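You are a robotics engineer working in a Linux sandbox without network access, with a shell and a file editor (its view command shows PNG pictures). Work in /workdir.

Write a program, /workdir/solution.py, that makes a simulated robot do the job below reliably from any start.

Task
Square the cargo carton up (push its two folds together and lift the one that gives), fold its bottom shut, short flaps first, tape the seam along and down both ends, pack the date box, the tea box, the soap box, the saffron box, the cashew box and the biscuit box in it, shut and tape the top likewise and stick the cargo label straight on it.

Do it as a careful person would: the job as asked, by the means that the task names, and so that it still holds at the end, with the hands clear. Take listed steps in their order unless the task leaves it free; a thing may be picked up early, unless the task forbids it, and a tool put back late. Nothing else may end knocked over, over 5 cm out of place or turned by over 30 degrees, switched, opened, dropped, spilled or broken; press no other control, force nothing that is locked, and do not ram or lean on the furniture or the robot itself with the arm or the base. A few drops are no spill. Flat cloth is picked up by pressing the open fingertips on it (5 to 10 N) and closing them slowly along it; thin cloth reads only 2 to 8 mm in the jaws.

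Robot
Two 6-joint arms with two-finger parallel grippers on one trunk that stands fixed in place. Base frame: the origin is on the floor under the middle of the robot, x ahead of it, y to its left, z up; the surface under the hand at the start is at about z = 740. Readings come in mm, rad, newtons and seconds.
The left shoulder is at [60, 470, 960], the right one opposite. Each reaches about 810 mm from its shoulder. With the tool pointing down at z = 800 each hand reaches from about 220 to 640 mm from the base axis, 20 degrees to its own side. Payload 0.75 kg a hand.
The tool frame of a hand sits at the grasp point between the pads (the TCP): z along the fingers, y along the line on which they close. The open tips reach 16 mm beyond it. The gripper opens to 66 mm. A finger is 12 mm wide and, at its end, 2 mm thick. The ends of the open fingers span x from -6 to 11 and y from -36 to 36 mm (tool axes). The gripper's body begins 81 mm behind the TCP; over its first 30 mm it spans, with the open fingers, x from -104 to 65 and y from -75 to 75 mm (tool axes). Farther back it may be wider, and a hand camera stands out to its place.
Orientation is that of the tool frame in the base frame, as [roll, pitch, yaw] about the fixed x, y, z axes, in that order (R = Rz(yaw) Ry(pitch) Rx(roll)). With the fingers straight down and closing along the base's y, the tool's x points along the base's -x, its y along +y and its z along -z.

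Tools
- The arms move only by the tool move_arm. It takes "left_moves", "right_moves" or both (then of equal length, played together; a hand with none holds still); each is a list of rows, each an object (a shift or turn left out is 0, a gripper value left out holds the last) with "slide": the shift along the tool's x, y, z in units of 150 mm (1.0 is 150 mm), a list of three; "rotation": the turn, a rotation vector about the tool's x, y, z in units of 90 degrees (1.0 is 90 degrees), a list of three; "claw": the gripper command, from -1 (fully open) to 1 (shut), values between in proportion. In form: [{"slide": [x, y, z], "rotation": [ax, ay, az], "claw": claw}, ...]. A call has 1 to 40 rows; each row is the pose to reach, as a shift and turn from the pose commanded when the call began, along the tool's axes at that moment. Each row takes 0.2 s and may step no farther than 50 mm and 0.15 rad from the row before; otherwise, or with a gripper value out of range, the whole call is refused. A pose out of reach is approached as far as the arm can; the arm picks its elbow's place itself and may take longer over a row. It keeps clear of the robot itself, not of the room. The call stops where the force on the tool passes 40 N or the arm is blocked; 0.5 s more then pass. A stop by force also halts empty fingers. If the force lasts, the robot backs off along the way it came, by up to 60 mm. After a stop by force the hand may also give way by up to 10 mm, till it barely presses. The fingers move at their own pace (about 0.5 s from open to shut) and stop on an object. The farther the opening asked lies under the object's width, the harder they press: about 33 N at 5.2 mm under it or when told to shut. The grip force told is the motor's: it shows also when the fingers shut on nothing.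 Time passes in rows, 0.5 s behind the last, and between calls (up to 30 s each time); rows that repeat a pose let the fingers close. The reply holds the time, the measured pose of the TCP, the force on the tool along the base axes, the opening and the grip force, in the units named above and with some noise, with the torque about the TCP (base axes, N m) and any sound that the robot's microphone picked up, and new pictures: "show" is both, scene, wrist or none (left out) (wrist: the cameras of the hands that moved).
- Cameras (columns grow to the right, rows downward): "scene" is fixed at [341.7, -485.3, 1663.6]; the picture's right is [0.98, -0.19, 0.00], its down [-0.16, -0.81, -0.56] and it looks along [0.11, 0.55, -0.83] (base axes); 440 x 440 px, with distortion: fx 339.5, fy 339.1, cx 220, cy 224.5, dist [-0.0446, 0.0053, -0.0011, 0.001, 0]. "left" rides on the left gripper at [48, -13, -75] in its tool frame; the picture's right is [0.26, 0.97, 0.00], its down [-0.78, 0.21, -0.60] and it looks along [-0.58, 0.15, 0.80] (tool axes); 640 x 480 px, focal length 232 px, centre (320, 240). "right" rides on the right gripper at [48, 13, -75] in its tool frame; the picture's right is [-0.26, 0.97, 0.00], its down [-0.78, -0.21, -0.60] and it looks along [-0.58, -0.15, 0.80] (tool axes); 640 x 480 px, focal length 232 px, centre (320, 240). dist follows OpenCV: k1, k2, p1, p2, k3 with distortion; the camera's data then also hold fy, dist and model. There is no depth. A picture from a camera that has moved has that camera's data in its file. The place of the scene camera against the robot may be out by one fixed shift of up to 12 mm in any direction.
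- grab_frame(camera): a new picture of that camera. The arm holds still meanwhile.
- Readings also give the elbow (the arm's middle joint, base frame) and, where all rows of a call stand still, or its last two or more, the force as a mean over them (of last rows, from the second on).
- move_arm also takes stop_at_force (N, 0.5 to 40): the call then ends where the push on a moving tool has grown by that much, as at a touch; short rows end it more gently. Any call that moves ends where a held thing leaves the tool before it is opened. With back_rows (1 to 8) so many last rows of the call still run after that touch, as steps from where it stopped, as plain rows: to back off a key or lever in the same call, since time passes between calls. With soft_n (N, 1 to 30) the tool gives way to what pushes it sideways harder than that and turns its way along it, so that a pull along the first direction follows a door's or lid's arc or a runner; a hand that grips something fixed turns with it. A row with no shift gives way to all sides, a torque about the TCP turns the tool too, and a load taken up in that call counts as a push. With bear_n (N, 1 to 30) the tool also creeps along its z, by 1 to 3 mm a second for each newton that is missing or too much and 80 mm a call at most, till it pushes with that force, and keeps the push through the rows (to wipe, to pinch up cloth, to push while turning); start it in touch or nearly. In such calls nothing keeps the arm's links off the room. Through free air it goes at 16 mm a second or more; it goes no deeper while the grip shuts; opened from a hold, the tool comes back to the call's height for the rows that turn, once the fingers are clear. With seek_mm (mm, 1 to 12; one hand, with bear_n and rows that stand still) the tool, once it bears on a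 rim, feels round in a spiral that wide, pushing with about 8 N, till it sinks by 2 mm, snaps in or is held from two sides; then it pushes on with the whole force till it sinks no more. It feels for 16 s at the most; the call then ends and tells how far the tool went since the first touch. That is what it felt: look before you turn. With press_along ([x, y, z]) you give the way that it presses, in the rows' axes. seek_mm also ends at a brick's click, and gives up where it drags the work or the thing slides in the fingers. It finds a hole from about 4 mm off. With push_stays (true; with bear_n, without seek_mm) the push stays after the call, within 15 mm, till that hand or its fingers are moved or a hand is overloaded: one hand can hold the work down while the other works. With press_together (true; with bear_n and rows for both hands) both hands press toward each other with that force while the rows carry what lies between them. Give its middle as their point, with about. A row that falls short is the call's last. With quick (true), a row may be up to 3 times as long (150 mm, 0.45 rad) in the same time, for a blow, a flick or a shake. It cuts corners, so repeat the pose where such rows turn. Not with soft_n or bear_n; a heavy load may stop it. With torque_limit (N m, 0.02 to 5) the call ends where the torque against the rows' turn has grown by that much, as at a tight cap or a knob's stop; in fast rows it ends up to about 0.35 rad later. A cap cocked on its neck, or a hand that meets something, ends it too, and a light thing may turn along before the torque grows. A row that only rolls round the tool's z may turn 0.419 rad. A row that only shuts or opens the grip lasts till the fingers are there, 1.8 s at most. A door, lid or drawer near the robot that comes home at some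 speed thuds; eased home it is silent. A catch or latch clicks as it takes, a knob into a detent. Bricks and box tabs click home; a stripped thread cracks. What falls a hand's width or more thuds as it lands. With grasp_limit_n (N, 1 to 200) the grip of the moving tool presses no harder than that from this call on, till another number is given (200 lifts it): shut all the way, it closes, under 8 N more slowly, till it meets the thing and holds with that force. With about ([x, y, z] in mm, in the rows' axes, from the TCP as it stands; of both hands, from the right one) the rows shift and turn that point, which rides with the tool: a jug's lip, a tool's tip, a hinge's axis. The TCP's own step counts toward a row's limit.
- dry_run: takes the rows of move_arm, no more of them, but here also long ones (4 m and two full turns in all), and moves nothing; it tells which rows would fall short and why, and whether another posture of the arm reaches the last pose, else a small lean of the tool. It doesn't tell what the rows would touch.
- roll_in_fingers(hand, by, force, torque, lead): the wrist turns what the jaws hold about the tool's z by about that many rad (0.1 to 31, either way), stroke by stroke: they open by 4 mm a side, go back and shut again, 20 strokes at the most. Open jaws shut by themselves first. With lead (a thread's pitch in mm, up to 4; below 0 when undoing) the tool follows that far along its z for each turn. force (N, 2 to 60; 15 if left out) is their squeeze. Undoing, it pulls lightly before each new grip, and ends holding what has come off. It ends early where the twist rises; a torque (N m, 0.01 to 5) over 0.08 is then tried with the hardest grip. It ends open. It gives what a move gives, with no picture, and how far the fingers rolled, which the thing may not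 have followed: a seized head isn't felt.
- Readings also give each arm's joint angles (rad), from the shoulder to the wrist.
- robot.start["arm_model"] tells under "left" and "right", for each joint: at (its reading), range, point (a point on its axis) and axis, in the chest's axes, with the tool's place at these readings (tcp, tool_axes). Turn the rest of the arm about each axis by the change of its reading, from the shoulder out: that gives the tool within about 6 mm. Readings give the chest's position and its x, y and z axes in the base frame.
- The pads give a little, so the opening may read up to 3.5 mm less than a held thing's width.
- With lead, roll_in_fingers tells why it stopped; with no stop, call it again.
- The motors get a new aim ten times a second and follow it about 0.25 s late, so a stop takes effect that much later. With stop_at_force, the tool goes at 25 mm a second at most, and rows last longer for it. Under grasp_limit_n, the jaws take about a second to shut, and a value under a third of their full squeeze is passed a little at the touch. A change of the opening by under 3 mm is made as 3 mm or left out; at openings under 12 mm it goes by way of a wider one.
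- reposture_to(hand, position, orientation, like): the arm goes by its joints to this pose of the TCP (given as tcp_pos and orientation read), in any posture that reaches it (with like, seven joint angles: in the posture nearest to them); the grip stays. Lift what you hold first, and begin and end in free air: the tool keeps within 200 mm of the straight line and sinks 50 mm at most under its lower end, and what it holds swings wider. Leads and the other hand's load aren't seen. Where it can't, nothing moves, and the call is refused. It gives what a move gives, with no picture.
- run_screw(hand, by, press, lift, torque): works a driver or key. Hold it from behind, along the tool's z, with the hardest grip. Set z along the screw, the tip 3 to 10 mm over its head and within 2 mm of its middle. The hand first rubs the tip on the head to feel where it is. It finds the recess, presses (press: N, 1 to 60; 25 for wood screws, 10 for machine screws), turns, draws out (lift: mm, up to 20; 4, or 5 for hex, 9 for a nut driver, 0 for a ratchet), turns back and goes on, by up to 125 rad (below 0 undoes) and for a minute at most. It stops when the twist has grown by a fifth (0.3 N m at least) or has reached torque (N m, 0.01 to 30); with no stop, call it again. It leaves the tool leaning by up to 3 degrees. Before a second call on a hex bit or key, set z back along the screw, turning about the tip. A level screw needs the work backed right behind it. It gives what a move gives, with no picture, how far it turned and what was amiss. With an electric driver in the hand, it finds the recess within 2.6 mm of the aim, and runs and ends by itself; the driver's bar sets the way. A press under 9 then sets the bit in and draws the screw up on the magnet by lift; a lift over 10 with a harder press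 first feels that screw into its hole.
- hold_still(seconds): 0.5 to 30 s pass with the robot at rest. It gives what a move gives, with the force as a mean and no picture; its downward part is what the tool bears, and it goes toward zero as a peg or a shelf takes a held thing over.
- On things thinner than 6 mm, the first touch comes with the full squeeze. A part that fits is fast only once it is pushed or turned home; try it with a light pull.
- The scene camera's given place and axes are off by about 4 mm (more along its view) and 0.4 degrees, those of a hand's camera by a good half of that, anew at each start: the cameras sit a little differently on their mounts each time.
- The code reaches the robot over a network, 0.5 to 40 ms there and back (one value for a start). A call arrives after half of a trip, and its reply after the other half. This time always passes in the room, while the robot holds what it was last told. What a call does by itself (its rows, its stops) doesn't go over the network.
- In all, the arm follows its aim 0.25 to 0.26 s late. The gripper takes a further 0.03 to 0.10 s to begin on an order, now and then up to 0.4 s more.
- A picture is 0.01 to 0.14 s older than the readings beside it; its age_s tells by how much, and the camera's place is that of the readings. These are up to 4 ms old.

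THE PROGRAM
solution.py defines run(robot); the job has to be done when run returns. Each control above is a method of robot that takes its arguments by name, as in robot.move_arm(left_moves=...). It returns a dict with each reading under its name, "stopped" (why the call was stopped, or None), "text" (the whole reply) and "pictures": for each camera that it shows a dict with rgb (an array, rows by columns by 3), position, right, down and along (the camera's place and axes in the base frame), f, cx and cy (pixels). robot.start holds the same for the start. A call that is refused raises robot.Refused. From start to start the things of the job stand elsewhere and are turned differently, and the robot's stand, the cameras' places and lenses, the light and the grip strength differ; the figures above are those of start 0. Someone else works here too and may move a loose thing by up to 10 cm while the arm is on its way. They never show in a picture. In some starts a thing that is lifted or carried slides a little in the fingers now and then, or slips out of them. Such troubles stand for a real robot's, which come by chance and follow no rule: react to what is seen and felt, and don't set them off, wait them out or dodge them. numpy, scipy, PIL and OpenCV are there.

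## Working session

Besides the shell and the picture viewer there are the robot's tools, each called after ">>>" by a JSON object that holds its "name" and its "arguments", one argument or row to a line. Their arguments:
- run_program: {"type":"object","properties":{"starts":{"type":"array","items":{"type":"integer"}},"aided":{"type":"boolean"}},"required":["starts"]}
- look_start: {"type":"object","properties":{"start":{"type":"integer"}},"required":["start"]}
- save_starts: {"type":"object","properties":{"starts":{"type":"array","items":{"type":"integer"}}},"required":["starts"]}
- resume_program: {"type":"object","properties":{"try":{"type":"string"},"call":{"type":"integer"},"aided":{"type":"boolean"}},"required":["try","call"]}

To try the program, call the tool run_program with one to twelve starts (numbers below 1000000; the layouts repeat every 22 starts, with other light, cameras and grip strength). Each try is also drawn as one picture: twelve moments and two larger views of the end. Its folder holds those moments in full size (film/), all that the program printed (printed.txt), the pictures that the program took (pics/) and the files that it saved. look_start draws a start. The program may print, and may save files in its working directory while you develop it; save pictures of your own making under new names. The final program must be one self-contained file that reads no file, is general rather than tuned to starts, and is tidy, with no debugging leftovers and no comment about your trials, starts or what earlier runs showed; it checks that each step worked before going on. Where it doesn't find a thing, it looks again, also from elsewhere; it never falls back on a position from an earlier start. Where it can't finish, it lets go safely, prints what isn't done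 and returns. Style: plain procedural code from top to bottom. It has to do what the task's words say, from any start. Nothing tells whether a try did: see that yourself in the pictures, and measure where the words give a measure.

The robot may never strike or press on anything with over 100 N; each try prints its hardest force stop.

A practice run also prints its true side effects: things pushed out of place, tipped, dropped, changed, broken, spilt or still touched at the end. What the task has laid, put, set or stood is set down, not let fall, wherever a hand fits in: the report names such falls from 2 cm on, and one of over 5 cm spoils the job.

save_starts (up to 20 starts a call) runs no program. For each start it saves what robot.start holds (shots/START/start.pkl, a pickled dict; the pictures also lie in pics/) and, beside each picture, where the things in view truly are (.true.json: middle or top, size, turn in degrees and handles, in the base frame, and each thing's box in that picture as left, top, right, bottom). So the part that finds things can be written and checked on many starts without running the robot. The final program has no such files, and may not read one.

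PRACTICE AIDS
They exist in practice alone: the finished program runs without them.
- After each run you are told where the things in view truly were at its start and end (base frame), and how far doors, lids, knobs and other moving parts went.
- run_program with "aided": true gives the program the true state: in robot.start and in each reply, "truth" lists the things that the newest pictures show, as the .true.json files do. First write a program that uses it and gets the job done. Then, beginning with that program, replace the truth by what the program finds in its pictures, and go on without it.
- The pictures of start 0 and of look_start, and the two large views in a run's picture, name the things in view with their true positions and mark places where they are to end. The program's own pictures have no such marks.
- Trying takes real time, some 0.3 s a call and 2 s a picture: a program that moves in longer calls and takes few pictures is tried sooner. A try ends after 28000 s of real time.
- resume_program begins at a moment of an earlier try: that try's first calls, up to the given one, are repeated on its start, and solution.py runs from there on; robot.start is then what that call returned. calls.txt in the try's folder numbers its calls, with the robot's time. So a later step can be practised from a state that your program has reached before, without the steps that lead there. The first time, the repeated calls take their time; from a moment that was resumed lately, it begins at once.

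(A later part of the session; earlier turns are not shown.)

```bash
cd /workdir; cat src/p2*.py src/p3*.py
```

```text
# ---------------------------------------------------------------- pictures

# hue, its tolerance, least and most saturation, from the logarithms of red / green and green / blue
COLOURS = {'table': (147, 28, 0.1, 0.4), 'card': (61, 19, 0.19, 0.64), 'tape': (61, 13, 0.6, 1.4), 'brown': (58, 20, 0.19, 1.4),
           'red': (8, 14, 0.5, 9), 'date': (42, 12, 0.33, 1.1), 'tea': (140, 18, 0.45, 9), 'soap': (-17, 15, 0.2, 0.7),
           'saffron': (8, 14, 0.5, 9), 'cashew': (82, 10, 0.6, 9), 'biscuit': (-132, 20, 0.38, 9)}


def ramp(x, zero, one):
    return np.clip((x - zero) / (one - zero), 0, 1)


def view_of(name, picture):
    """A picture with its camera's data and its hue and saturation, freed of the cast that the table shows."""
    soft = cv2.GaussianBlur(picture['rgb'].astype(np.float32), (0, 0), 0.7) + 6
    rg, gb, light = np.log(soft[..., 0] / soft[..., 1]), np.log(soft[..., 1] / soft[..., 2]), soft.max(2) - 6
    table = (rg < -0.08) & (rg > -0.4) & (gb > -0.05) & (gb < 0.3) & (light > 60)
    if table.sum() > 6000:
        CAST[name] = (np.median(rg[table]) + 0.2, np.median(gb[table]) - 0.13)
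        light = light * 130 / np.clip(np.percentile(light[table], 75), 90, 190)
    rg, gb = rg - CAST[name][0], gb - CAST[name][1]
    return {'name': name, 'soft': soft, 'light': light, 'hue': np.degrees(np.arctan2(gb, rg)), 'sat': np.hypot(rg, gb),
            'eye': np.array(picture['position'], float), 'axes': np.column_stack([picture['right'], picture['down'], picture['along']]),
            'focus': np.array([picture['f'], picture.get('fy', picture['f'])]), 'centre': np.array([picture['cx'], picture['cy']]) - 0.5,
            'lens': np.array(picture.get('dist', np.zeros(5)), float), 'q': joints(name) if name in HANDS else None}


def shoot(*names):
    return [view_of(name, LINK['robot'].grab_frame(camera=name)['pictures'][name]) for name in names]


def colour(view, name):
    """How much each pixel is of a colour, from 0 to 1."""
    if name not in view:
        sat, light = view['sat'], view['light']
        if name == 'white':
            view[name] = ramp(sat, 0.15, 0.09) * ramp(light, 95, 135)
        elif name == 'dark':
            view[name] = ramp(sat, 0.2, 0.13) * ramp(light, 105, 85)
        else:
            hue, tolerance, least, most = COLOURS[name]
            view[name] = (ramp(np.abs(wrap(view['hue'] - hue)), tolerance + 4, tolerance - 4) * ramp(light, 15, 30)
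                          * ramp(sat, 0.85 * least, 1.15 * least) * ramp(sat, 1.1 * most, 0.9 * most))
    return view[name]


def paint(view, names):
    return np.minimum(sum(colour(view, name) for name in names), 1).astype(np.float32)


def camera(view, cal=None):
    """The true place and axes of a view's camera."""
    offsets = (cal or CAL)[view['name']]
    eye, axes = view['eye'], view['axes']
    if view['name'] in HANDS:
        eye, axes = corrected(view['name'], view['q'], eye, axes, offsets)
    return eye + axes @ offsets[-6:-3], axes @ turn(offsets[-3:])


def project(view, points, cam=None):
    eye, axes = cam or camera(view)
    c = (points - eye) @ axes
    depth = np.maximum(c[..., 2], 1e-3)
    x, y = c[..., 0] / depth, c[..., 1] / depth
    k1, k2, p1, p2, k3 = view['lens']
    r = np.minimum(x * x + y * y, 2.0)
    grow = 1 + r * (k1 + r * (k2 + r * k3))
    if k1:
        x, y = x * grow + 2 * p1 * x * y + p2 * (r + 2 * x * x), y * grow + p1 * (r + 2 * y * y) + 2 * p2 * x * y
    return np.where(c[..., 2:] > 15, np.stack([x, y], -1) * view['focus'] + view['centre'], -1e4)


def sample(image, pixels):
    """The image at these pixels, zero outside it."""
    flat = np.clip(pixels, -1e4, 1e4).astype(np.float32).reshape(-1, 2)
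    padded = np.vstack([flat, np.zeros((256 - len(flat) % 256, 2), np.float32)]).reshape(-1, 256, 2)
    values = cv2.remap(image.astype(np.float32, copy=False), padded[..., 0], padded[..., 1], cv2.INTER_LINEAR)
    return values.reshape((-1,) + image.shape[2:])[:len(flat)].reshape(pixels.shape[:-1] + image.shape[2:])


def look(hand, eye, target, across=(0, 0, 0)):
    """Take a picture of target from eye, or near it, aiming just past the fingers; its rows run along across."""
    mount, past_fingers = (48, 13 * MIRROR[hand], -75), frame((-0.12, 0, 1), (1, 0, 0))
    for nearer, higher in ((0, 0), (0, 40), (50, 0), (50, 60), (110, 60), (110, 130)):
        spot = eye + nearer * unit(SHOULDER[hand] - eye) + higher * UP
        poses = [at(spot, frame(target - spot, (1, 0.01, 0)) @ rz(roll) @ past_fingers.T, mount) for roll in range(0, 360, 15)]
        options = [best_run(hand, [pose]) + (pose,) for pose in poses]
        for _, run, pose in sorted(options, key=lambda x: x[0] + 6 * norm(np.cross(x[2][1][:, 1], across))):
            if run is not None and strain(run) == 0 and room_for(hand, run[0], 66) > 22:
                travel(hand, pose, gap=None if len(ARM[hand]['held']) else 66)
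                return shoot(hand)
    return []


# ---------------------------------------------------------------- fitting models to pictures

def on_blocks(blocks, marks, shift=0):
    """The points of marks: rows of block number, place in the block, way along its edge, way outwards."""
    c, R, half = (np.array(x)[marks[:, 0].astype(int)] for x in zip(*blocks))
    return c + np.einsum('nij,nj->ni', R, marks[:, 1:4] * half + shift)


def covered(blocks, eye, points, within=np.inf):
    """Whether a block lies on the ray from eye through each point, within so many times the point's distance."""
    hit = np.zeros(len(points), bool)
    for c, R, half in blocks:
        start, way = (eye - c) @ R, (points - eye) @ R + 1e-9
        a, b = (-half - start) / way, (half - start) / way
        enter, leave = np.minimum(a, b).max(1), np.maximum(a, b).min(1)
        hit |= (enter < leave) & (enter > 0) & (enter < within)
    return hit


def outline(blocks, eye, spacing):
    """Marks on the outline of the blocks as seen from eye."""
    marks = []
    for number, (c, R, half) in enumerate(blocks):
        seen_from = (eye - c) @ R
        for k in np.flatnonzero(half >= 4):
            i, j = (k + 1) % 3, (k + 2) % 3
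            for si, sj in ((1, 1), (1, -1), (-1, 1), (-1, -1)):
                if (si * seen_from[i] > half[i]) != (sj * seen_from[j] > half[j]):
                    n = max(2, int(2 * half[k] / spacing))
                    edge = np.zeros((n, 10))
                    edge[:, [0, 1 + i, 1 + j, 4 + k, 7 + i, 7 + j]] = number, si, sj, 1, si, sj
                    edge[:, 1 + k] = (2 * np.arange(n) + 1) / n - 1
                    marks.append(edge)
    marks = np.vstack(marks)
    return marks[~covered(blocks, eye, on_blocks(blocks, marks, marks[:, 7:] * 2.5))]


def outline_pixels(view, cam, blocks, spacing):
    """The outline's marks, their pixels and the outward directions there."""
    marks = outline(blocks, cam[0], spacing)
    pixels, along, out = (project(view, on_blocks(blocks, marks, shift), cam) for shift in (0, marks[:, 4:7], marks[:, 7:]))
    normals = (along - pixels)[:, ::-1] * [1, -1]
    normals *= np.sign(((out - pixels) * normals).sum(1))[:, None] / (np.linalg.norm(normals, axis=1, keepdims=True) + 1e-9)
    return marks, pixels, normals


def find_edges(view, cam, blocks, masks, reach, spacing):
    """For each mark of the outline, the nearest change from the inside to the outside colour within reach."""
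    marks, pixels, normals = outline_pixels(view, cam, blocks, spacing)
    offsets = np.arange(-reach - 5, reach + 5.1)
    inner, outer = (sample(mask, pixels[:, None] + offsets[:, None] * normals[:, None]) for mask in masks)
    n = len(offsets) - 10
    score = np.minimum(sum(inner[:, k:k + n] for k in (1, 2, 3)), sum(outer[:, k:k + n] for k in (7, 8, 9))) / 3
    best = np.argmax(score - 0.15 * np.abs(offsets[5:-5]) / reach, 1)
    found = score[np.arange(len(best)), best] > 0.7
    marks, normals, pixels = marks[found], normals[found], (pixels + normals * offsets[5 + best][:, None])[found]
    fine = np.arange(-4.5, 4.6, 0.5)
    shades = sample(view['soft'], pixels[:, None] + fine[:, None] * normals[:, None])
    change = np.maximum(np.einsum('nkc,nc->nk', np.diff(shades, axis=1), shades[:, -3:].mean(1) - shades[:, :3].mean(1)), 0) ** 3
    return marks, normals, pixels + normals * ((change @ (fine[1:] - 0.25)) / (change.sum(1) + 1e-9))[:, None]


def fit(views, model, guess, doubt, masks, reaches, spacing=8.0, cameras=None):
    """The values near guess for which the blocks of model(values) have the outline that the views show."""
    guess, doubt = np.array(guess, float), np.array(doubt, float)
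    fixed = [camera(view) for view in views]
    cameras = cameras or (lambda values: fixed)
    sides = [masks(view) for view in views]
    change = np.zeros(len(guess))
    for reach in reaches:
        values = guess + change * doubt
        edges = [find_edges(view, cam, model(values), side, reach, spacing) for view, cam, side in zip(views, cameras(values), sides)]

        def misses(trial):
            blocks = model(guess + trial * doubt)
            miss = np.concatenate([((project(view, on_blocks(blocks, marks), cam) - pixels) * normals).sum(1)
                                   for view, cam, (marks, normals, pixels) in zip(views, cameras(guess + trial * doubt), edges)])
            return np.r_[np.sign(miss) * np.sqrt(np.log1p((miss / (0.15 * reach + 0.3)) ** 2)) / 2, trial]

        change = least_squares(misses, change, max_nfev=12).x
    return guess + change * doubt


def agreement(views, blocks, masks, spacing=8.0):
    """The share of the outline that the views bear out, of all that they show of it."""
    right = wrong = 0
    for view in views:
        inside, outside = masks(view)
        marks, pixels, normals = outline_pixels(view, camera(view), blocks, spacing)
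        inner, outer = pixels - 3.5 * normals, pixels + 3.5 * normals
        right += np.minimum(sample(inside, inner), sample(outside, outer)).sum()
        wrong += np.maximum(sample(outside - colour(view, 'dark'), inner), sample(inside, outer)).sum()
    return right / (right + wrong + 4)


def search(views, blocks, shade, headings, centre=(520, 0), radius=(380, 760)):
    """The place (x, y, heading) on the table at which the blocks lie most on, and least beside, the shade."""
    extent = max(norm(c[:2]) + norm((np.abs(R) @ half)[:2]) for c, R, half in blocks)
    cell = 4.0 if extent < 120 else 7.0
    low = min(c[2] - np.abs(R[2]) @ half for c, R, half in blocks)
    high = max(c[2] + np.abs(R[2]) @ half for c, R, half in blocks)
    margin = math.ceil((extent + 20) / cell)

    def grid(middle, cells, z):
        x, y = np.meshgrid(*(m + cell * np.arange(-n, n + 1) for m, n in zip(middle, cells)), indexing='ij')
        return np.stack([x, y, np.full_like(x, z)], -1)

    heights = np.linspace(low + 1, high - 1, 1 + min(3, int((high - low) / 15)))[::-1]
    cells = [int(r / cell) + margin for r in radius]
    plans = []
    for z in heights:
        pixels = [project(view, grid(centre, cells, TABLE + z)) for view in views]
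        seen = sum(sample(1 - 0.9 * colour(view, 'dark'), p) for view, p in zip(views, pixels))
        plans.append((sum(sample(shade(view), p) for view, p in zip(views, pixels)) / (seen + 0.3)).astype(np.float32))
    best = (-np.inf, None)
    for angle in headings:
        away = np.array([distances(grid((0, 0), (margin, margin), z).reshape(-1, 3) @ rz(angle), blocks) for z in heights])
        on, beside = away < cell / 2, (away > cell) & (away < 20)
        kernels = (on / on.sum() - 0.5 * beside / beside.sum()).reshape(-1, 2 * margin + 1, 2 * margin + 1).astype(np.float32)
        score = sum(cv2.filter2D(plan, -1, kernel) for plan, kernel in zip(plans, kernels))[margin:-margin, margin:-margin]
        spot = np.unravel_index(np.argmax(score), score.shape)
        if score[spot] > best[0]:
            best = (score[spot], np.r_[centre + cell * (np.array(spot) + margin - cells), angle])
    return best[1]


# ---------------------------------------------------------------- the things

BOXES = {'date': (100, 55, 36), 'tea': (90, 52, 40), 'soap': (85, 52, 30),
         'saffron': (60, 45, 22), 'cashew': (85, 50, 38), 'biscuit': (95, 48, 35)}
LABEL_HEIGHT = 75.0
LABEL = [block((0, 0, LABEL_HEIGHT), np.eye(3), (57, 38, 0.2))]
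FEEDER = [block((26, 0, 37), np.eye(3), (60, 60, 38))]
LEAFLET = [block((66, 0, 133), ry(26.5), (0.5, 210, 148))]
HUB, ROLLER = np.array([125, 26.4, 0]), np.array([230.4, -35, 0])  # from the middle of the gun's handle
HANDLE = [block((0, 0, 0), np.eye(3), (65, 9.5, 15.5))]
ROLL = [block(HUB, rz(a), (53.5, 7, 25)) for a in range(0, 180, 15)]
HUB_FACE = [block(HUB + 24 * UP, rz(a), (37.7, 5, 1)) for a in range(0, 180, 15)]
NOSE = [block((205, -22, 0), rz(-25), (38, 16, 29))]
GUN_HEIGHT = 29.0
LYING = np.array([[0.0, 0, -1], [1, 0, 0], [0, -1, 0]])  # the carton's axes while its bottom faces the robot
FLAT_SKEW = 88.0


def side_of(skew, k):
    """Side k of the carton in its own frame: middle, outward way, half length and half height."""
    s = 1 if k < 2 else -1
    if k % 2:
        out, middle = np.array([0.0, s, 0]), s * 85 * np.array([sin(skew), cos(skew), 0])
    else:
        out, middle = s * np.array([cos(skew), -sin(skew), 0]), np.array([s * 120.0, 0, 0])
    return middle + 1.75 * out, out, (85, 120)[k % 2], (46.8, 50.8)[k % 2]


def carton_blocks(middle, axes, skew, upper=(0, 0, 0, 0), lower=(0, 0, 0, 0)):
    """Walls and flaps; a flap is at 0 degrees in line with its wall and at 90 when shut."""
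    blocks = []
    for k in range(4):
        wall, out, length, height = side_of(skew, k)
        along = np.array([-out[1], out[0], 0])
        blocks.append(block(middle + axes @ wall, axes @ np.column_stack([out, along, UP]), (1.75, length, height)))
        for s, angle in ((1, upper[k]), (-1, lower[k])):
            way, face = s * cos(angle) * UP - sin(angle) * out, s * sin(angle) * UP + cos(angle) * out
            flap = wall + s * height * UP + 43 * way + 1.75 * (face - out)
            blocks.append(block(middle + axes @ flap, axes @ np.column_stack([s * face, along, way]), (1.75, length - 2, 43)))
    return blocks


def lying(x, y, angle, skew):
    """Middle, axes and skew of the carton when it lies on the long wall whose middle is at x, y."""
    axes = rz(angle) @ LYING
    return np.array([x, y, TABLE + 1.75]) - axes @ side_of(skew, 1)[0], axes, skew


def box_blocks(size):
    return [block((0, 0, size[2] / 2), np.eye(3), np.array(size) / 2)]


def flat_blocks(skew):
    return [(c - TABLE * UP, R, half) for c, R, half in carton_blocks(*lying(0, 0, 0, skew))]


def gun_blocks(parts):
    return [(c + GUN_HEIGHT * UP, R, half) for c, R, half in parts]


def on_table(view):
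    """Masks for the inside and outside of anything coloured that stands on the table."""
    return 1 - paint(view, ('table', 'dark')), colour(view, 'table')


def card_on_table(view):
    return colour(view, 'brown'), colour(view, 'table')


def card_in_room(view):
    return colour(view, 'brown'), paint(view, ('table', 'white'))


def red_on_rest(view):
    return colour(view, 'red'), 1 - colour(view, 'red')


def white_on_rest(view):
    return colour(view, 'white'), 1 - colour(view, 'white')


def white_on_table(view):
    return colour(view, 'white'), colour(view, 'table')


def share_of(views, colours, points):
    """The share of these points that the views show in the colours, of those that no arm hides."""
    pixels = [project(view, points) for view in views]
    return (sum(sample(paint(view, colours), p).sum() for view, p in zip(views, pixels))
            / (sum(sample(1 - colour(view, 'dark'), p).sum() for view, p in zip(views, pixels)) + 0.1 * len(points)))


def points_of(blocks, heights=(-1, 0, 1), count=5):
    grid = np.array([(x, y, z) for x in np.linspace(-1, 1, count) for y in np.linspace(-1, 1, count) for z in heights])
    return np.vstack([c + (grid * half) @ R.T for c, R, half in blocks])


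def find(views, blocks, colours, own, masks, headings, near=None):
    """Place of a thing and how well the views bear it out: looked for at near first, then all over the table."""
    def shade(view):
        return paint(view, colours) - masks(view)[1]

    best = (-1.0, None)
    for area in ((near[:2], (24, 24)), (near[:2], (130, 130)), ()) if near is not None else ((),):
        place = search(views, blocks, shade, headings, *area)
        place = fit(views, lambda values: placed(blocks, values), place, (10, 10, 10), masks, (10, 5, 3), 5.0)
        found = placed(blocks, place)
        score = agreement(views, found, masks, 5.0) * min(1, share_of(views, colours, points_of(found[:1], (1,), 14)) / own)
        best = max(best, (score, place), key=lambda x: x[0])
        if score > 0.7:
            break
    return best


# ---------------------------------------------------------------- finding the things

# for each thing: what the pictures show of it, its colours and their least share, its masks and its possible headings
THINGS = {name: (box_blocks(size), (name,), 0.14, on_table, range(0, 180, 10)) for name, size in BOXES.items()}
THINGS['gun'] = (gun_blocks(HANDLE + HUB_FACE), ('red',), 0.6, red_on_rest, range(0, 360, 10))
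THINGS['label'] = (LABEL, ('white',), 0.3, white_on_rest, range(-60, 61, 10))
THINGS['leaflet'] = (LEAFLET, ('white',), 0.14, white_on_table, range(-40, 41, 5))
THINGS['carton'] = (flat_blocks(FLAT_SKEW), ('brown',), 0.14, card_on_table, range(-50, 51, 3))
UNSEEN_PARTS = {'gun': gun_blocks(ROLL + NOSE), 'label': FEEDER}
STANCES = [(81, 3, 128, -67, 40, -98), (72, -4, 130, -58, 29, -105), (28, -10, 143, 85, 27, -39), (-36, -31, 149, 56, 89, 14),
           (31, -15, 147, 88, 26, 90), (-3, 34, 83, 58, 91, 129), (79, 29, 87, -48, 61, 64), (68, 10, 117, -54, 37, 63)]
HAND_DOUBT = [2, 1.5, 1.5, 4, 4, 4, 1.5, 1.5, 1.5, 0.2, 0.2, 0.2]
SCENE_DOUBT = [7, 7, 7, 0.3, 0.3, 0.3]


def beside(place, x, y, z):
    """A point given from a place on the table."""
    return np.array([place[0], place[1], TABLE]) + rz(place[2]) @ [x, y, z]


def note_place(name, place):
    PLACE[name] = np.array(place[:3], float)
    ROOM[name] = placed(THINGS[name][0] + UNSEEN_PARTS.get(name, []), place)


def note_carton(**news):
    CARTON.update(news)
    ROOM['carton'] = carton_blocks(**CARTON)


def calibrate():
    """Work out the offsets of joints and cameras from views of the flat carton."""
    def offsets(values):
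        return {'left': values[3:15], 'right': values[15:27], 'scene': values[27:]}

    blocks, masks = THINGS['carton'][0], card_on_table
    for hand in HANDS[::-1]:
        park(hand)
    for _ in range(3):
        views = shoot('scene')
        place = find(views, *THINGS['carton'])[1]
        for hand in HANDS:
            for stance in STANCES:
                play({hand: route(hand, np.array(stance, float), 66)}, {hand: 66}, free=True)
                views += shoot(hand)
            park(hand)
        if norm(find(shoot('scene'), *THINGS['carton'], place)[1] - place) > 4:
            continue
        values = fit(views, lambda v: placed(blocks, v), np.r_[place, np.zeros(30)], [30, 30, 6] + 2 * HAND_DOUBT + SCENE_DOUBT,
                     masks, (60, 40, 25, 10, 4, 3), 12.0, lambda v: [camera(view, offsets(v)) for view in views])
        CAL.update(offsets(values))
        for hand in HANDS:
            resync(hand)
        if all(agreement([view for view in views if view['name'] == name], placed(blocks, values), masks) > 0.75 for name in CAL):
            note_place('carton', values)
            return
    need(False, 'the views of the flat carton do not agree')


def sweep(hand, variant=0):
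    """Views of the hand's half of the table."""
    views = []
    for x in (320, 560):
        spot = np.array([x, -MIRROR[hand] * (400, 240, 520)[variant], TABLE])
        views += look(hand, spot + [(320 - x) / 2, 0, 340], spot + [50, 0, 0], (0, 1, 0))
    return views


def look_at(hand, name, place):
    """A near view of a thing from above."""
    spot = np.mean([c for c, _, _ in placed(THINGS[name][0][:2], place)], 0)
    towards = (SHOULDER[hand] - spot) * [0.2, 0.2, 0]
    return look(hand, spot + towards + (260 if name == 'gun' else 210) * UP, spot, rz(place[2])[:, 0])


def locate(name, hand, views=()):
    """Find a thing in the views, or else in new ones from nearer and from elsewhere. Tells how far it was off."""
    known = PLACE.get(name)
    score, place = find(views, *THINGS[name], known) if views else (0, known)
    for attempt in range(6):
        if score > 0.6:
            break
        views = (sweep(hand, attempt // 2) if attempt % 2 else look_at(hand, name, place)) + shoot('scene')
        score, place = find(views, *THINGS[name], known if attempt % 2 else place)
    need(score > 0.6, 'the %s is nowhere to be seen' % name)
    if known is not None:
        place[2] = known[2] + wrap(place[2] - known[2], 180 if name in BOXES else 360)
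    note_place(name, place)
    return np.inf if known is None else norm(place - known)


def survey():
    for hand in HANDS:
        ARM[hand] = {}
        carry(hand)
        resync(hand)
    ROOM['table'] = [block((700, 0, TABLE - 20), np.eye(3), (500, 900, 20))]
    ROOM['unseen'] = [block((700, 0, TABLE), np.eye(3), (500, 900, 80)), block((900, 0, TABLE), np.eye(3), (240, 340, 270))]
    calibrate()
    views = sweep('left') + sweep('right') + shoot('scene')
    score, place = find(views, *THINGS['leaflet'])
    if score > 0.35:
        note_place('leaflet', place)
    for name in ('gun', 'label'):
        locate(name, 'right', views)
    PLACE['gun at first'] = PLACE['gun']
    park('right')
    for name in BOXES:
        locate(name, 'left', views)
    del ROOM['unseen']


def see_carton(lies=False):
    """Bring the carton's place, skew and flaps up to date; if it is not where it should be, search for it."""
    old = dict(CARTON)

    def state(values):
        if lies:
            return dict(old, **dict(zip(('middle', 'axes', 'skew'), lying(*values[:4]))))
        return dict(old, middle=np.r_[values[:2], old['middle'][2]], axes=rz(values[2]), skew=values[3], upper=values[4:])

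    def model(values):
        return carton_blocks(**state(values))

    guess = np.r_[PLACE['carton'], old['skew']] if lies else np.r_[old['middle'][:2], heading(old['axes']), old['skew'], old['upper']]
    doubt = [20, 20, 6, 20 if lies else 6] + [8] * (len(guess) - 4)
    def fitted(skew=None):
        start = guess.copy()
        if skew is not None:
            start[3] = skew
            shape = [(c - TABLE * UP, R, half) for c, R, half in model(np.r_[0, 0, 0, start[3:]])]
            start[:3] = search(views, shape, lambda view: colour(view, 'brown') - colour(view, 'table'),
                               guess[2] + np.arange(-48, 49, 6), guess[:2], (160, 160))
        values = fit(views, model, start, doubt, card_in_room, (20, 10, 5, 3))
        return agreement(views, model(values), card_in_room), values

    views = shoot('scene', *HANDS)
    for attempt in range(3):
        score, values = fitted()
        if score < 0.8:
            score, values = max([(score, values)] + [fitted(skew) for skew in ((0, 30, 60, FLAT_SKEW) if lies else (guess[3],))], key=lambda x: x[0])
        if score > 0.72:
            PLACE['carton'] = values[:3]
            note_carton(**state(values))
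            return
        for hand in HANDS:
            if attempt < 2 and not len(ARM[hand]['held']) and not norm(aim_of(hand)[2]):
                views += look(hand, old['middle'] + [-100 * attempt, -220 * MIRROR[hand], 300], old['middle'])
    need(False, 'the carton is not to be seen as it should be')


def lack_of_room(hand, poses, gap, without=(), wanted=12):
    """How badly the poses suit an arm: zero if it follows them at ease and keeps clear of the room."""
    run = best_run(hand, poses)[1]
    if run is None:
        return 1000.0
    stretch = max(norm(turn_of(pose[1].T @ eased(hand, pose)[1])) for pose in poses)
    return strain(run) + 2 * stretch + sum(max(0, wanted - room_for(hand, q, gap, without + HANDS)) for q in run)


def crowding(blocks, wanted=15, own='carton'):
    """By how much the blocks of a thing come too near to the other things."""
    others = BEAM + [b for name, thing in ROOM.items() if name not in (own, 'table') for b in thing]
    return max(0, wanted - min(distances(points_of(blocks, (-1, 1), 3), others).min(), distances(points_of(others, (-1, 1), 3), blocks).min()))
```

```bash
cd /workdir; cat src/p4.py src/p5.py
```

```text
# ---------------------------------------------------------------- squaring the carton and standing it up

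ON_FLAPS, ON_BOTTOM = TABLE + 136.8, TABLE + 52.5   # the height of the carton's middle
WORK_PLACE, PACK_PLACE = (398, -40, 147), (398, 10, 90)


def missed(hand):
    return norm(pose_of(hand)[0] - aim_of(hand)[0])


def drag(name, goal, spots, force, gap=66):
    """Slide a thing over the table under open fingertips; spots tells where on it each hand presses."""
    start = PLACE[name]

    def press(hand, tilt, share, lift=0, push=0):
        way = beside(start, *spots[hand]) - SHOULDER[hand]
        place = start + (goal - start) * share
        axes = tilted(atan2(way[1], way[0]) + (place[2] - start[2]) / 2, tilt)
        return at(beside(place, *spots[hand]) + lift * UP, axes, TIP, -push * UP)

    tilts = {hand: min(range(10, 55, 5), key=lambda t: t / 50 + lack_of_room(
        hand, [press(hand, t, 0, 50), press(hand, t, 0), press(hand, t, 1)], gap, (name, 'table'))) for hand in spots}

    def station(*where):
        return {hand: press(hand, tilts[hand], *where) for hand in spots}

    for hand in spots:
        travel(hand, station(0, 50)[hand], station(0)[hand], station(1)[hand], gap=gap)
    if locate(name, list(spots)[-1], shoot('scene', *spots)) > 12:
        return
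    glide_both([station(0, 12)], free=True)
    glide_both([station(0), station(0, 0, force)], step=5)
    glide_both([station(1, 0, force), station(1), station(1, 12)], step=8)
    glide_both([station(1, 70)], step=20, free=True)
    note_place(name, goal)
    locate(name, list(spots)[-1], shoot('scene', *spots))


def left_fold(place, y, z, push=NO_PUSH, tilt=28):
    """Shut fingertips beside the lying carton's left fold."""
    return at(beside(place, 0, 125 + y, z), tilted(place[2] - 90, tilt, -90), TIP, rz(place[2]) @ push)


def right_fold(place, angle, y=0, z=0, push=NO_PUSH):
    """Shut fingertips in the right fold when its wall has risen by angle."""
    point = beside(place, 0, y - 120 - 170 * cos(angle), z + 1.5 + 170 * sin(angle))
    return at(point, tilted(place[2] + 90, np.interp(angle, [0, 90, 140], [26, 42, 36]), 90), TIP, rz(place[2]) @ push)


def pinch(middle, axes, skew, back=0):
    """The left hand's hold on the long bottom flap of side 3."""
    return at(middle + axes @ (side_of(skew, 3)[0] + 112 * UP), axes @ frame((-sin(18), 0, -cos(18)), (1, 0, 0)), (2, 0, back))


def in_the_middle(place):
    """Where the open carton gets to when it is pushed sideways to the middle of the table."""
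    return np.r_[beside(place, 0, min(0, 10 - place[1]), 0)[:2], place[2]]


def squaring_cost(place):
    middle = in_the_middle(place)
    arc = [right_fold(place, 0, -16), right_fold(place, 45), right_fold(place, 88), right_fold(middle, 88), right_fold(middle, 138)]
    cost = crowding(placed(flat_blocks(FLAT_SKEW), place), 10) + crowding(placed(flat_blocks(-45), middle), 10)
    cost += lack_of_room('left', [left_fold(place, 3, 0), left_fold(place, -15, 52, tilt=50)], 0, ('carton', 'table')) + lack_of_room('right', arc, 0, ('carton', 'table'))
    return cost + lack_of_room('left', [pinch(*lying(*middle, 0), back) for back in (60, 0)], 36, ('carton',), 16)


def make_room():
    """Slide the flat carton to where both folds can be got at and it can be opened past square."""
    for _ in range(3):
        start = PLACE['carton']
        places = [start] + [np.array([x, y, a], float) for x in range(420, 541, 20) for y in range(50, 171, 20) for a in (-12, 0, 12)]
        costs = [squaring_cost(place) + norm(place - start) / 40 for place in places]
        goal = places[int(np.argmin(costs))]
        if costs[0] < min(costs) + 3 or norm(goal - start) < 8:
            return
        drag('carton', goal, {'left': (0, 60, 9), 'right': (0, -210, 13)}, 6)


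def table_under(hand, pose):
    """Press on the table at a pose and tell by how much the hand's height reads too high there."""
    glide(hand, moved(pose, 8 * UP), step=10, free=True)
    glide(hand, pose, pose[:2] + (-5 * UP,), step=3)
    return pose_of(hand)[0][2] - pose[0][2]


def open_tube(higher):
    """Push the folds together till the right one gives, lift it and fold the carton over past square."""
    place, start = PLACE['carton'], max(2, 90 - CARTON['skew'])
    flat = start < 8
    arc = [right_fold(place, a) for a in np.linspace(start, 88, 5)] + [right_fold(in_the_middle(place), a) for a in (88, 113, 138)]
    travel('left', left_fold(place, 3, 50), left_fold(place, 3, 0), left_fold(in_the_middle(place), 0, 52, tilt=50), gap=0)
    travel('right', right_fold(place, start, -22, 50), *arc, gap=0)
    see_carton(lies=True)
    if norm(PLACE['carton'] - place) > 8:
        return
    place = PLACE['carton']
    low = table_under('left', left_fold(place, 3, 0))
    high = higher + (table_under('right', right_fold(place, 0, -16, -1.5)) if flat else 0)
    glide('right', right_fold(place, start, -16, high + 4 * flat), step=4)
    glide('right', right_fold(place, start, -10, high), step=3, free=True)
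    place = np.r_[beside(place, 0, 4, 0)[:2], place[2]]

    def squeeze(angle, force):
        way = unit([0, 240 + 170 * cos(angle), -170 * sin(angle)])
        return {'left': left_fold(place, -1, low, -force * way - 3 * UP),
                'right': right_fold(place, angle, -2, high * max(0, 1 - angle / 30), force * way)}

    def prop(angle, down):
        return {'left': left_fold(place, -2 - 52 * cos(angle) / sin(angle), 52, (0, -3, 0), 50),
                'right': right_fold(place, angle, -2, push=(0, 3, -down))}

    ramp_up = ((2, 0), (2, 6), (2, 14), (8, 18), (14, 18), (20, 15), (30, 12), (45, 8), (60, 6), (68, 5))
    glide_both([squeeze(start, 0)] + [squeeze(angle, force) for angle, force in ramp_up if angle >= start] + [prop(74, 3), prop(84, 3)], step=5)
    place = in_the_middle(place)
    glide_both([prop(84, 3), prop(96, 8)], step=8)
    glide_both([{'left': left_fold(place, 40, 70, tilt=50), 'right': right_fold(place, 100, push=-8 * UP)}], step=6)
    glide('left', left_fold(place, 90, 150), left_fold(place, 205, 200), step=20, free=True)
    glide('right', *[right_fold(place, angle, push=-np.interp(angle, [100, 125], [8, 3]) * UP) for angle in range(102, 139, 6)], step=6)
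    wait(6)
    glide('right', *[right_fold(place, angle, z=(138 - angle) / 4) for angle in range(130, 79, -10)], step=8)
    glide('right', right_fold(place, 80, -50, 70), step=20, free=True)
    PLACE['carton'] = place
    note_carton(skew=5)
    see_carton(lies=True)


def square():
    make_room()
    note_carton(**dict(zip(('middle', 'axes', 'skew'), lying(*PLACE['carton'], FLAT_SKEW))), upper=(0,) * 4, lower=(0,) * 4)
    for higher in (0, 0, 2, -2, 4):
        open_tube(higher)
        if abs(CARTON['skew']) < 15:
            return
    need(False, 'the carton does not stay open')


def carry_by_flap(goal, lift):
    """Take the open carton by a flap and stand it at goal with its bottom up."""
    skew = CARTON['skew']
    start, end = at(CARTON['middle'], CARTON['axes']), at(np.r_[goal[:2], ON_FLAPS], rz(goal[2]))
    way = [between(moved(start, lift * UP), moved(end, min(lift, 55) * UP), k / 8) for k in range(9)]
    poses = [pinch(*pose[:2], skew) for pose in [start] + way + [end]]
    hover = pinch(*start[:2], skew, 60)
    travel('left', hover, *poses, gap=36)
    see_carton(lies=start[1][2, 2] < 0.5)
    if norm(CARTON['middle'] - start[0]) > 15:
        return
    poses[0] = pinch(CARTON['middle'], CARTON['axes'], CARTON['skew'])
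    settle('left')
    glide('left', poses[0])
    grip('left', 0)
    if gap_of('left') < 0.4:
        grip('left', 36)
        glide('left', hover)
        return
    carry('left', weight=1.3, lever=(0, -87, 112))
    glide('left', *poses[1:-1], step=10)
    glide('left', moved(poses[-1], 10 * UP), step=8)
    carry('left')
    glide('left', moved(poses[-1], -2 * UP), step=4)
    grip('left', 36)
    glide('left', pinch(*end[:2], skew, 60), free=True)
    note_carton(middle=end[0], axes=end[1])
    see_carton()


def off_from(goal):
    """How far the carton is from a place; a degree counts as 3 mm."""
    return norm(np.r_[CARTON['middle'][:2] - goal[:2], 3 * wrap(heading(CARTON['axes']) - goal[2])])


def free_place(x, y, angle):
    """The place near x, y at which the standing carton keeps clear of the other things."""
    places = [np.array([x + dx, y + dy, angle], float) for dx in (0, -10, 10, 20) for dy in range(-40, 61, 10)]
    return min(places, key=lambda place: norm(place - [x, y, angle]) / 4
               + crowding(carton_blocks(np.r_[place[:2], ON_FLAPS], rz(angle), 0), 22))


def stand_up():
    goal = free_place(*WORK_PLACE)
    park('right')
    for _ in range(5):
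        stands = CARTON['axes'][2, 2] > 0.5
        if stands and off_from(goal) < 16:
            return
        carry_by_flap(goal, 15 if stands else 90)
    need(False, 'the carton does not stand where it can be worked on')


# ---------------------------------------------------------------- folding the flaps

DOWN = np.diag([1.0, -1, -1])


def on_top(x, y, z):
    """A point given from the middle of the carton's top."""
    return CARTON['middle'] + CARTON['axes'] @ [x, y, 52.5 + z]


def lean(a, b, roll=0):
    """A tool whose back leans by a towards the carton's +x and by b towards its +y."""
    return CARTON['axes'] @ rx(-b) @ ry(a) @ DOWN @ rz(roll)


def on_flap(k, angle, radius, along, off, skew=0):
    """A point on the outside of a flap, and the way that the flap faces."""
    wall, out, _, height = side_of(skew, k)
    way, face = cos(angle) * UP - sin(angle) * out, sin(angle) * UP + cos(angle) * out
    point = wall + height * UP + radius * way + (1.75 + off) * face + along * np.array([k % 2, 1 - k % 2, 0])
    return CARTON['middle'] + CARTON['axes'] @ point, CARTON['axes'] @ face


def short_flap_pose(hand, angle, gap, force=0, off=0):
    """A finger's pad on the hand's short flap; as the flaps go down they pull the carton square."""
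    skew = CARTON['skew'] * np.interp(angle, [4, 28], [1, 0])
    if hand == 'left':
        point, face = on_flap(0, angle, np.interp(angle, [50, 90], [60, 54]), np.interp(angle, [30, 70], [0, 10]), off, skew)
        axes = lean(np.interp(angle, [0, 70], [30, 45]), np.interp(angle, [20, 60], [-10, 2]), np.interp(angle, [40, 95], [90, 10]))
    else:
        point, face = on_flap(2, angle, np.interp(angle, [50, 90], [60, 44]), np.interp(angle, [20, 60], [0, -8]), off, skew)
        axes = lean(np.interp(angle, [0, 50, 90], [-20, -30, -40]), np.interp(angle, [0, 50, 90], [20, 15, 20]), np.interp(angle, [35, 85], [-90, 0]))
    return at(point, rz(-skew) @ axes, (2, -gap / 2, 16), -force * face)


def straddle(x, y, z, angle, gap, down=0, side=0):
    """The left hand astride long flap 3, its inner fingertip on the short flap."""
    return at(on_top(x, y, z), lean(42, angle, 180), (2, gap / 2, 16), CARTON['axes'] @ [0, side, -down])


def long_flap_pose(hand, angle, force=0, off=0, side=0):
    if hand == 'left':
        point, face = on_flap(3, angle, np.interp(angle, [0, 30, 90], [66, 62, 58]), 25, off)
        return at(point, lean(15, -32), TIP, -force * face)
    point, face = on_flap(1, angle, np.interp(angle, [0, 30, 90], [66, 60, 52]), 30, off)
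    return at(point, lean(-8, np.interp(angle, [0, 90], [34, 30])), (2, 34, 16), side * CARTON['axes'][:, 1] - force * face)


def fold_short_flaps():
    """Both hands fold the short flaps and go on holding them."""
    start = {'left': CARTON['upper'][0], 'right': CARTON['upper'][2]}
    for hand in HANDS:
        way = [short_flap_pose(hand, angle, 36) for angle in range(0, 101, 20)]
        travel(hand, moved(short_flap_pose(hand, start[hand], 36, off=15), 42 * UP), *way, gap=36)
    see_carton()
    glide_both([{hand: short_flap_pose(hand, start[hand], 36, off=15) for hand in HANDS}], free=True)
    settle(*HANDS)
    first = min(start.values())
    glide_both([{hand: short_flap_pose(hand, first, 36, off=3) for hand in HANDS}], step=8)
    angles = [a for a in [*range(-20, 15, 2), *range(16, 31, 3), *range(32, 101, 4)] if a >= first]
    gaps = [np.interp(a, [45, 85], [36, 0]) for a in angles]
    done = play({hand: [short_flap_pose(hand, a, gap, min((a - first) / 2, 8)) for a, gap in zip(angles, gaps)] for hand in HANDS},
                dict.fromkeys(HANDS, gaps))
    need(done and max(missed(hand) for hand in HANDS) < 25, 'the short flaps do not go down')
    note_carton(skew=0, upper=(95, CARTON['upper'][1], 95, CARTON['upper'][3]))


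def trap_short_flaps():
    """The left hand lets its short flap up, pushes it down again astride a long flap and leans that over both."""
    glide('left', moved(aim_of('left'), 25 * UP), at(on_top(115, 0, 100), aim_of('left')[1]), gap=44, free=True)
    note_carton(upper=(50, *CARTON['upper'][1:]))
    travel('left', straddle(140, -64, 75, 0, 44), straddle(88, -68, -10, 0, 44), straddle(88, -80, -7, 48, 10))
    see_carton()
    glide('left', straddle(135, -64, 70, 0, 44), free=True)
    done = glide('left', straddle(96, -64, 40, 0, 44), straddle(90, -66, 15, 0, 44, 8), straddle(88, -68, -10, 0, 44, 10), step=6)
    angles = range(0, 49, 4)
    gaps = [np.interp(a, [0, 20, 48], [36, 20, 10]) for a in angles]
    path = [straddle(88, np.interp(a, [0, 20], [-71, -80]), np.interp(a, [20, 48], [-10, -7]), a, gap, 11) for a, gap in zip(angles, gaps)]
    need(done and play({'left': path}, {'left': gaps}) and missed('left') < 25, 'the first long flap does not go over the short ones')
    note_carton(upper=(90, CARTON['upper'][1], 90, 42))


def fold_long_flaps():
    """Fold both long flaps and press their creases; they spring back half way, over the short ones."""
    axes, first = aim_of('right')[1], min(CARTON['upper'][1], 0)
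    glide('right', moved(aim_of('right'), CARTON['axes'] @ [0, 10, 15]), at(on_top(-75, 30, 70), axes), at(on_top(-45, 70, 125), lean(-12, 25)),
          moved(long_flap_pose('right', first, off=15), 55 * UP), step=15, free=True)
    see_carton()
    glide('right', long_flap_pose('right', first, off=15), gap=66, free=True)
    glide('right', long_flap_pose('right', first, off=3))
    angles = np.linspace(first, 90, 31)
    forces, gaps = np.interp(angles, [0, 14, 78, 90], [0, 9, 11, 22]), list(np.interp(angles, [40, 70], [10, 16]))
    held = [straddle(88, -80, -7, np.interp(a, [36, 60], [48, 22]), gap, np.interp(a, [50, 80], [11, 3]), force * cos(a))
            for a, force, gap in zip(angles, forces, gaps)]
    done = play({'left': held, 'right': [long_flap_pose('right', a, force) for a, force in zip(angles, forces)]}, {'left': gaps})
    need(done and missed('right') < 25, 'the second long flap does not go down')
    hold = aim_of('left')
    glide('left', *[moved(hold, -back * hold[1][:, 2] - side * CARTON['axes'][:, 1]) for back, side in ((12, 3), (50, 4), (100, 4))], gap=34, step=10)
    note_carton(upper=(90, 90, 90, 22))
    travel('left', long_flap_pose('left', 22, off=20), long_flap_pose('left', 90), gap=0)
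    see_carton()
    glide('left', long_flap_pose('left', 22, off=3))
    angles = range(22, 91, 4)
    forces = np.interp(angles, [22, 34, 78, 90], [0, 9, 10, 16])
    done = play({'left': [long_flap_pose('left', a, force) for a, force in zip(angles, forces)],
                 'right': [long_flap_pose('right', 90, 22, side=-force * cos(a)) for a, force in zip(angles, forces)]})
    need(done and missed('left') < 25, 'the first long flap does not go down')
    wait(15)
    glide_both([{hand: long_flap_pose(hand, *where) for hand in HANDS} for where in ((85, 3), (70, 3), (55, 3), (45, 0, 40))], step=10)
    note_carton(upper=(88, 53, 88, 53))


def shut_flaps():
    fold_short_flaps()
    trap_short_flaps()
    fold_long_flaps()
    see_carton()
    need(min(CARTON['upper'][1::2]) > 35, 'the long flaps do not stay folded')
```

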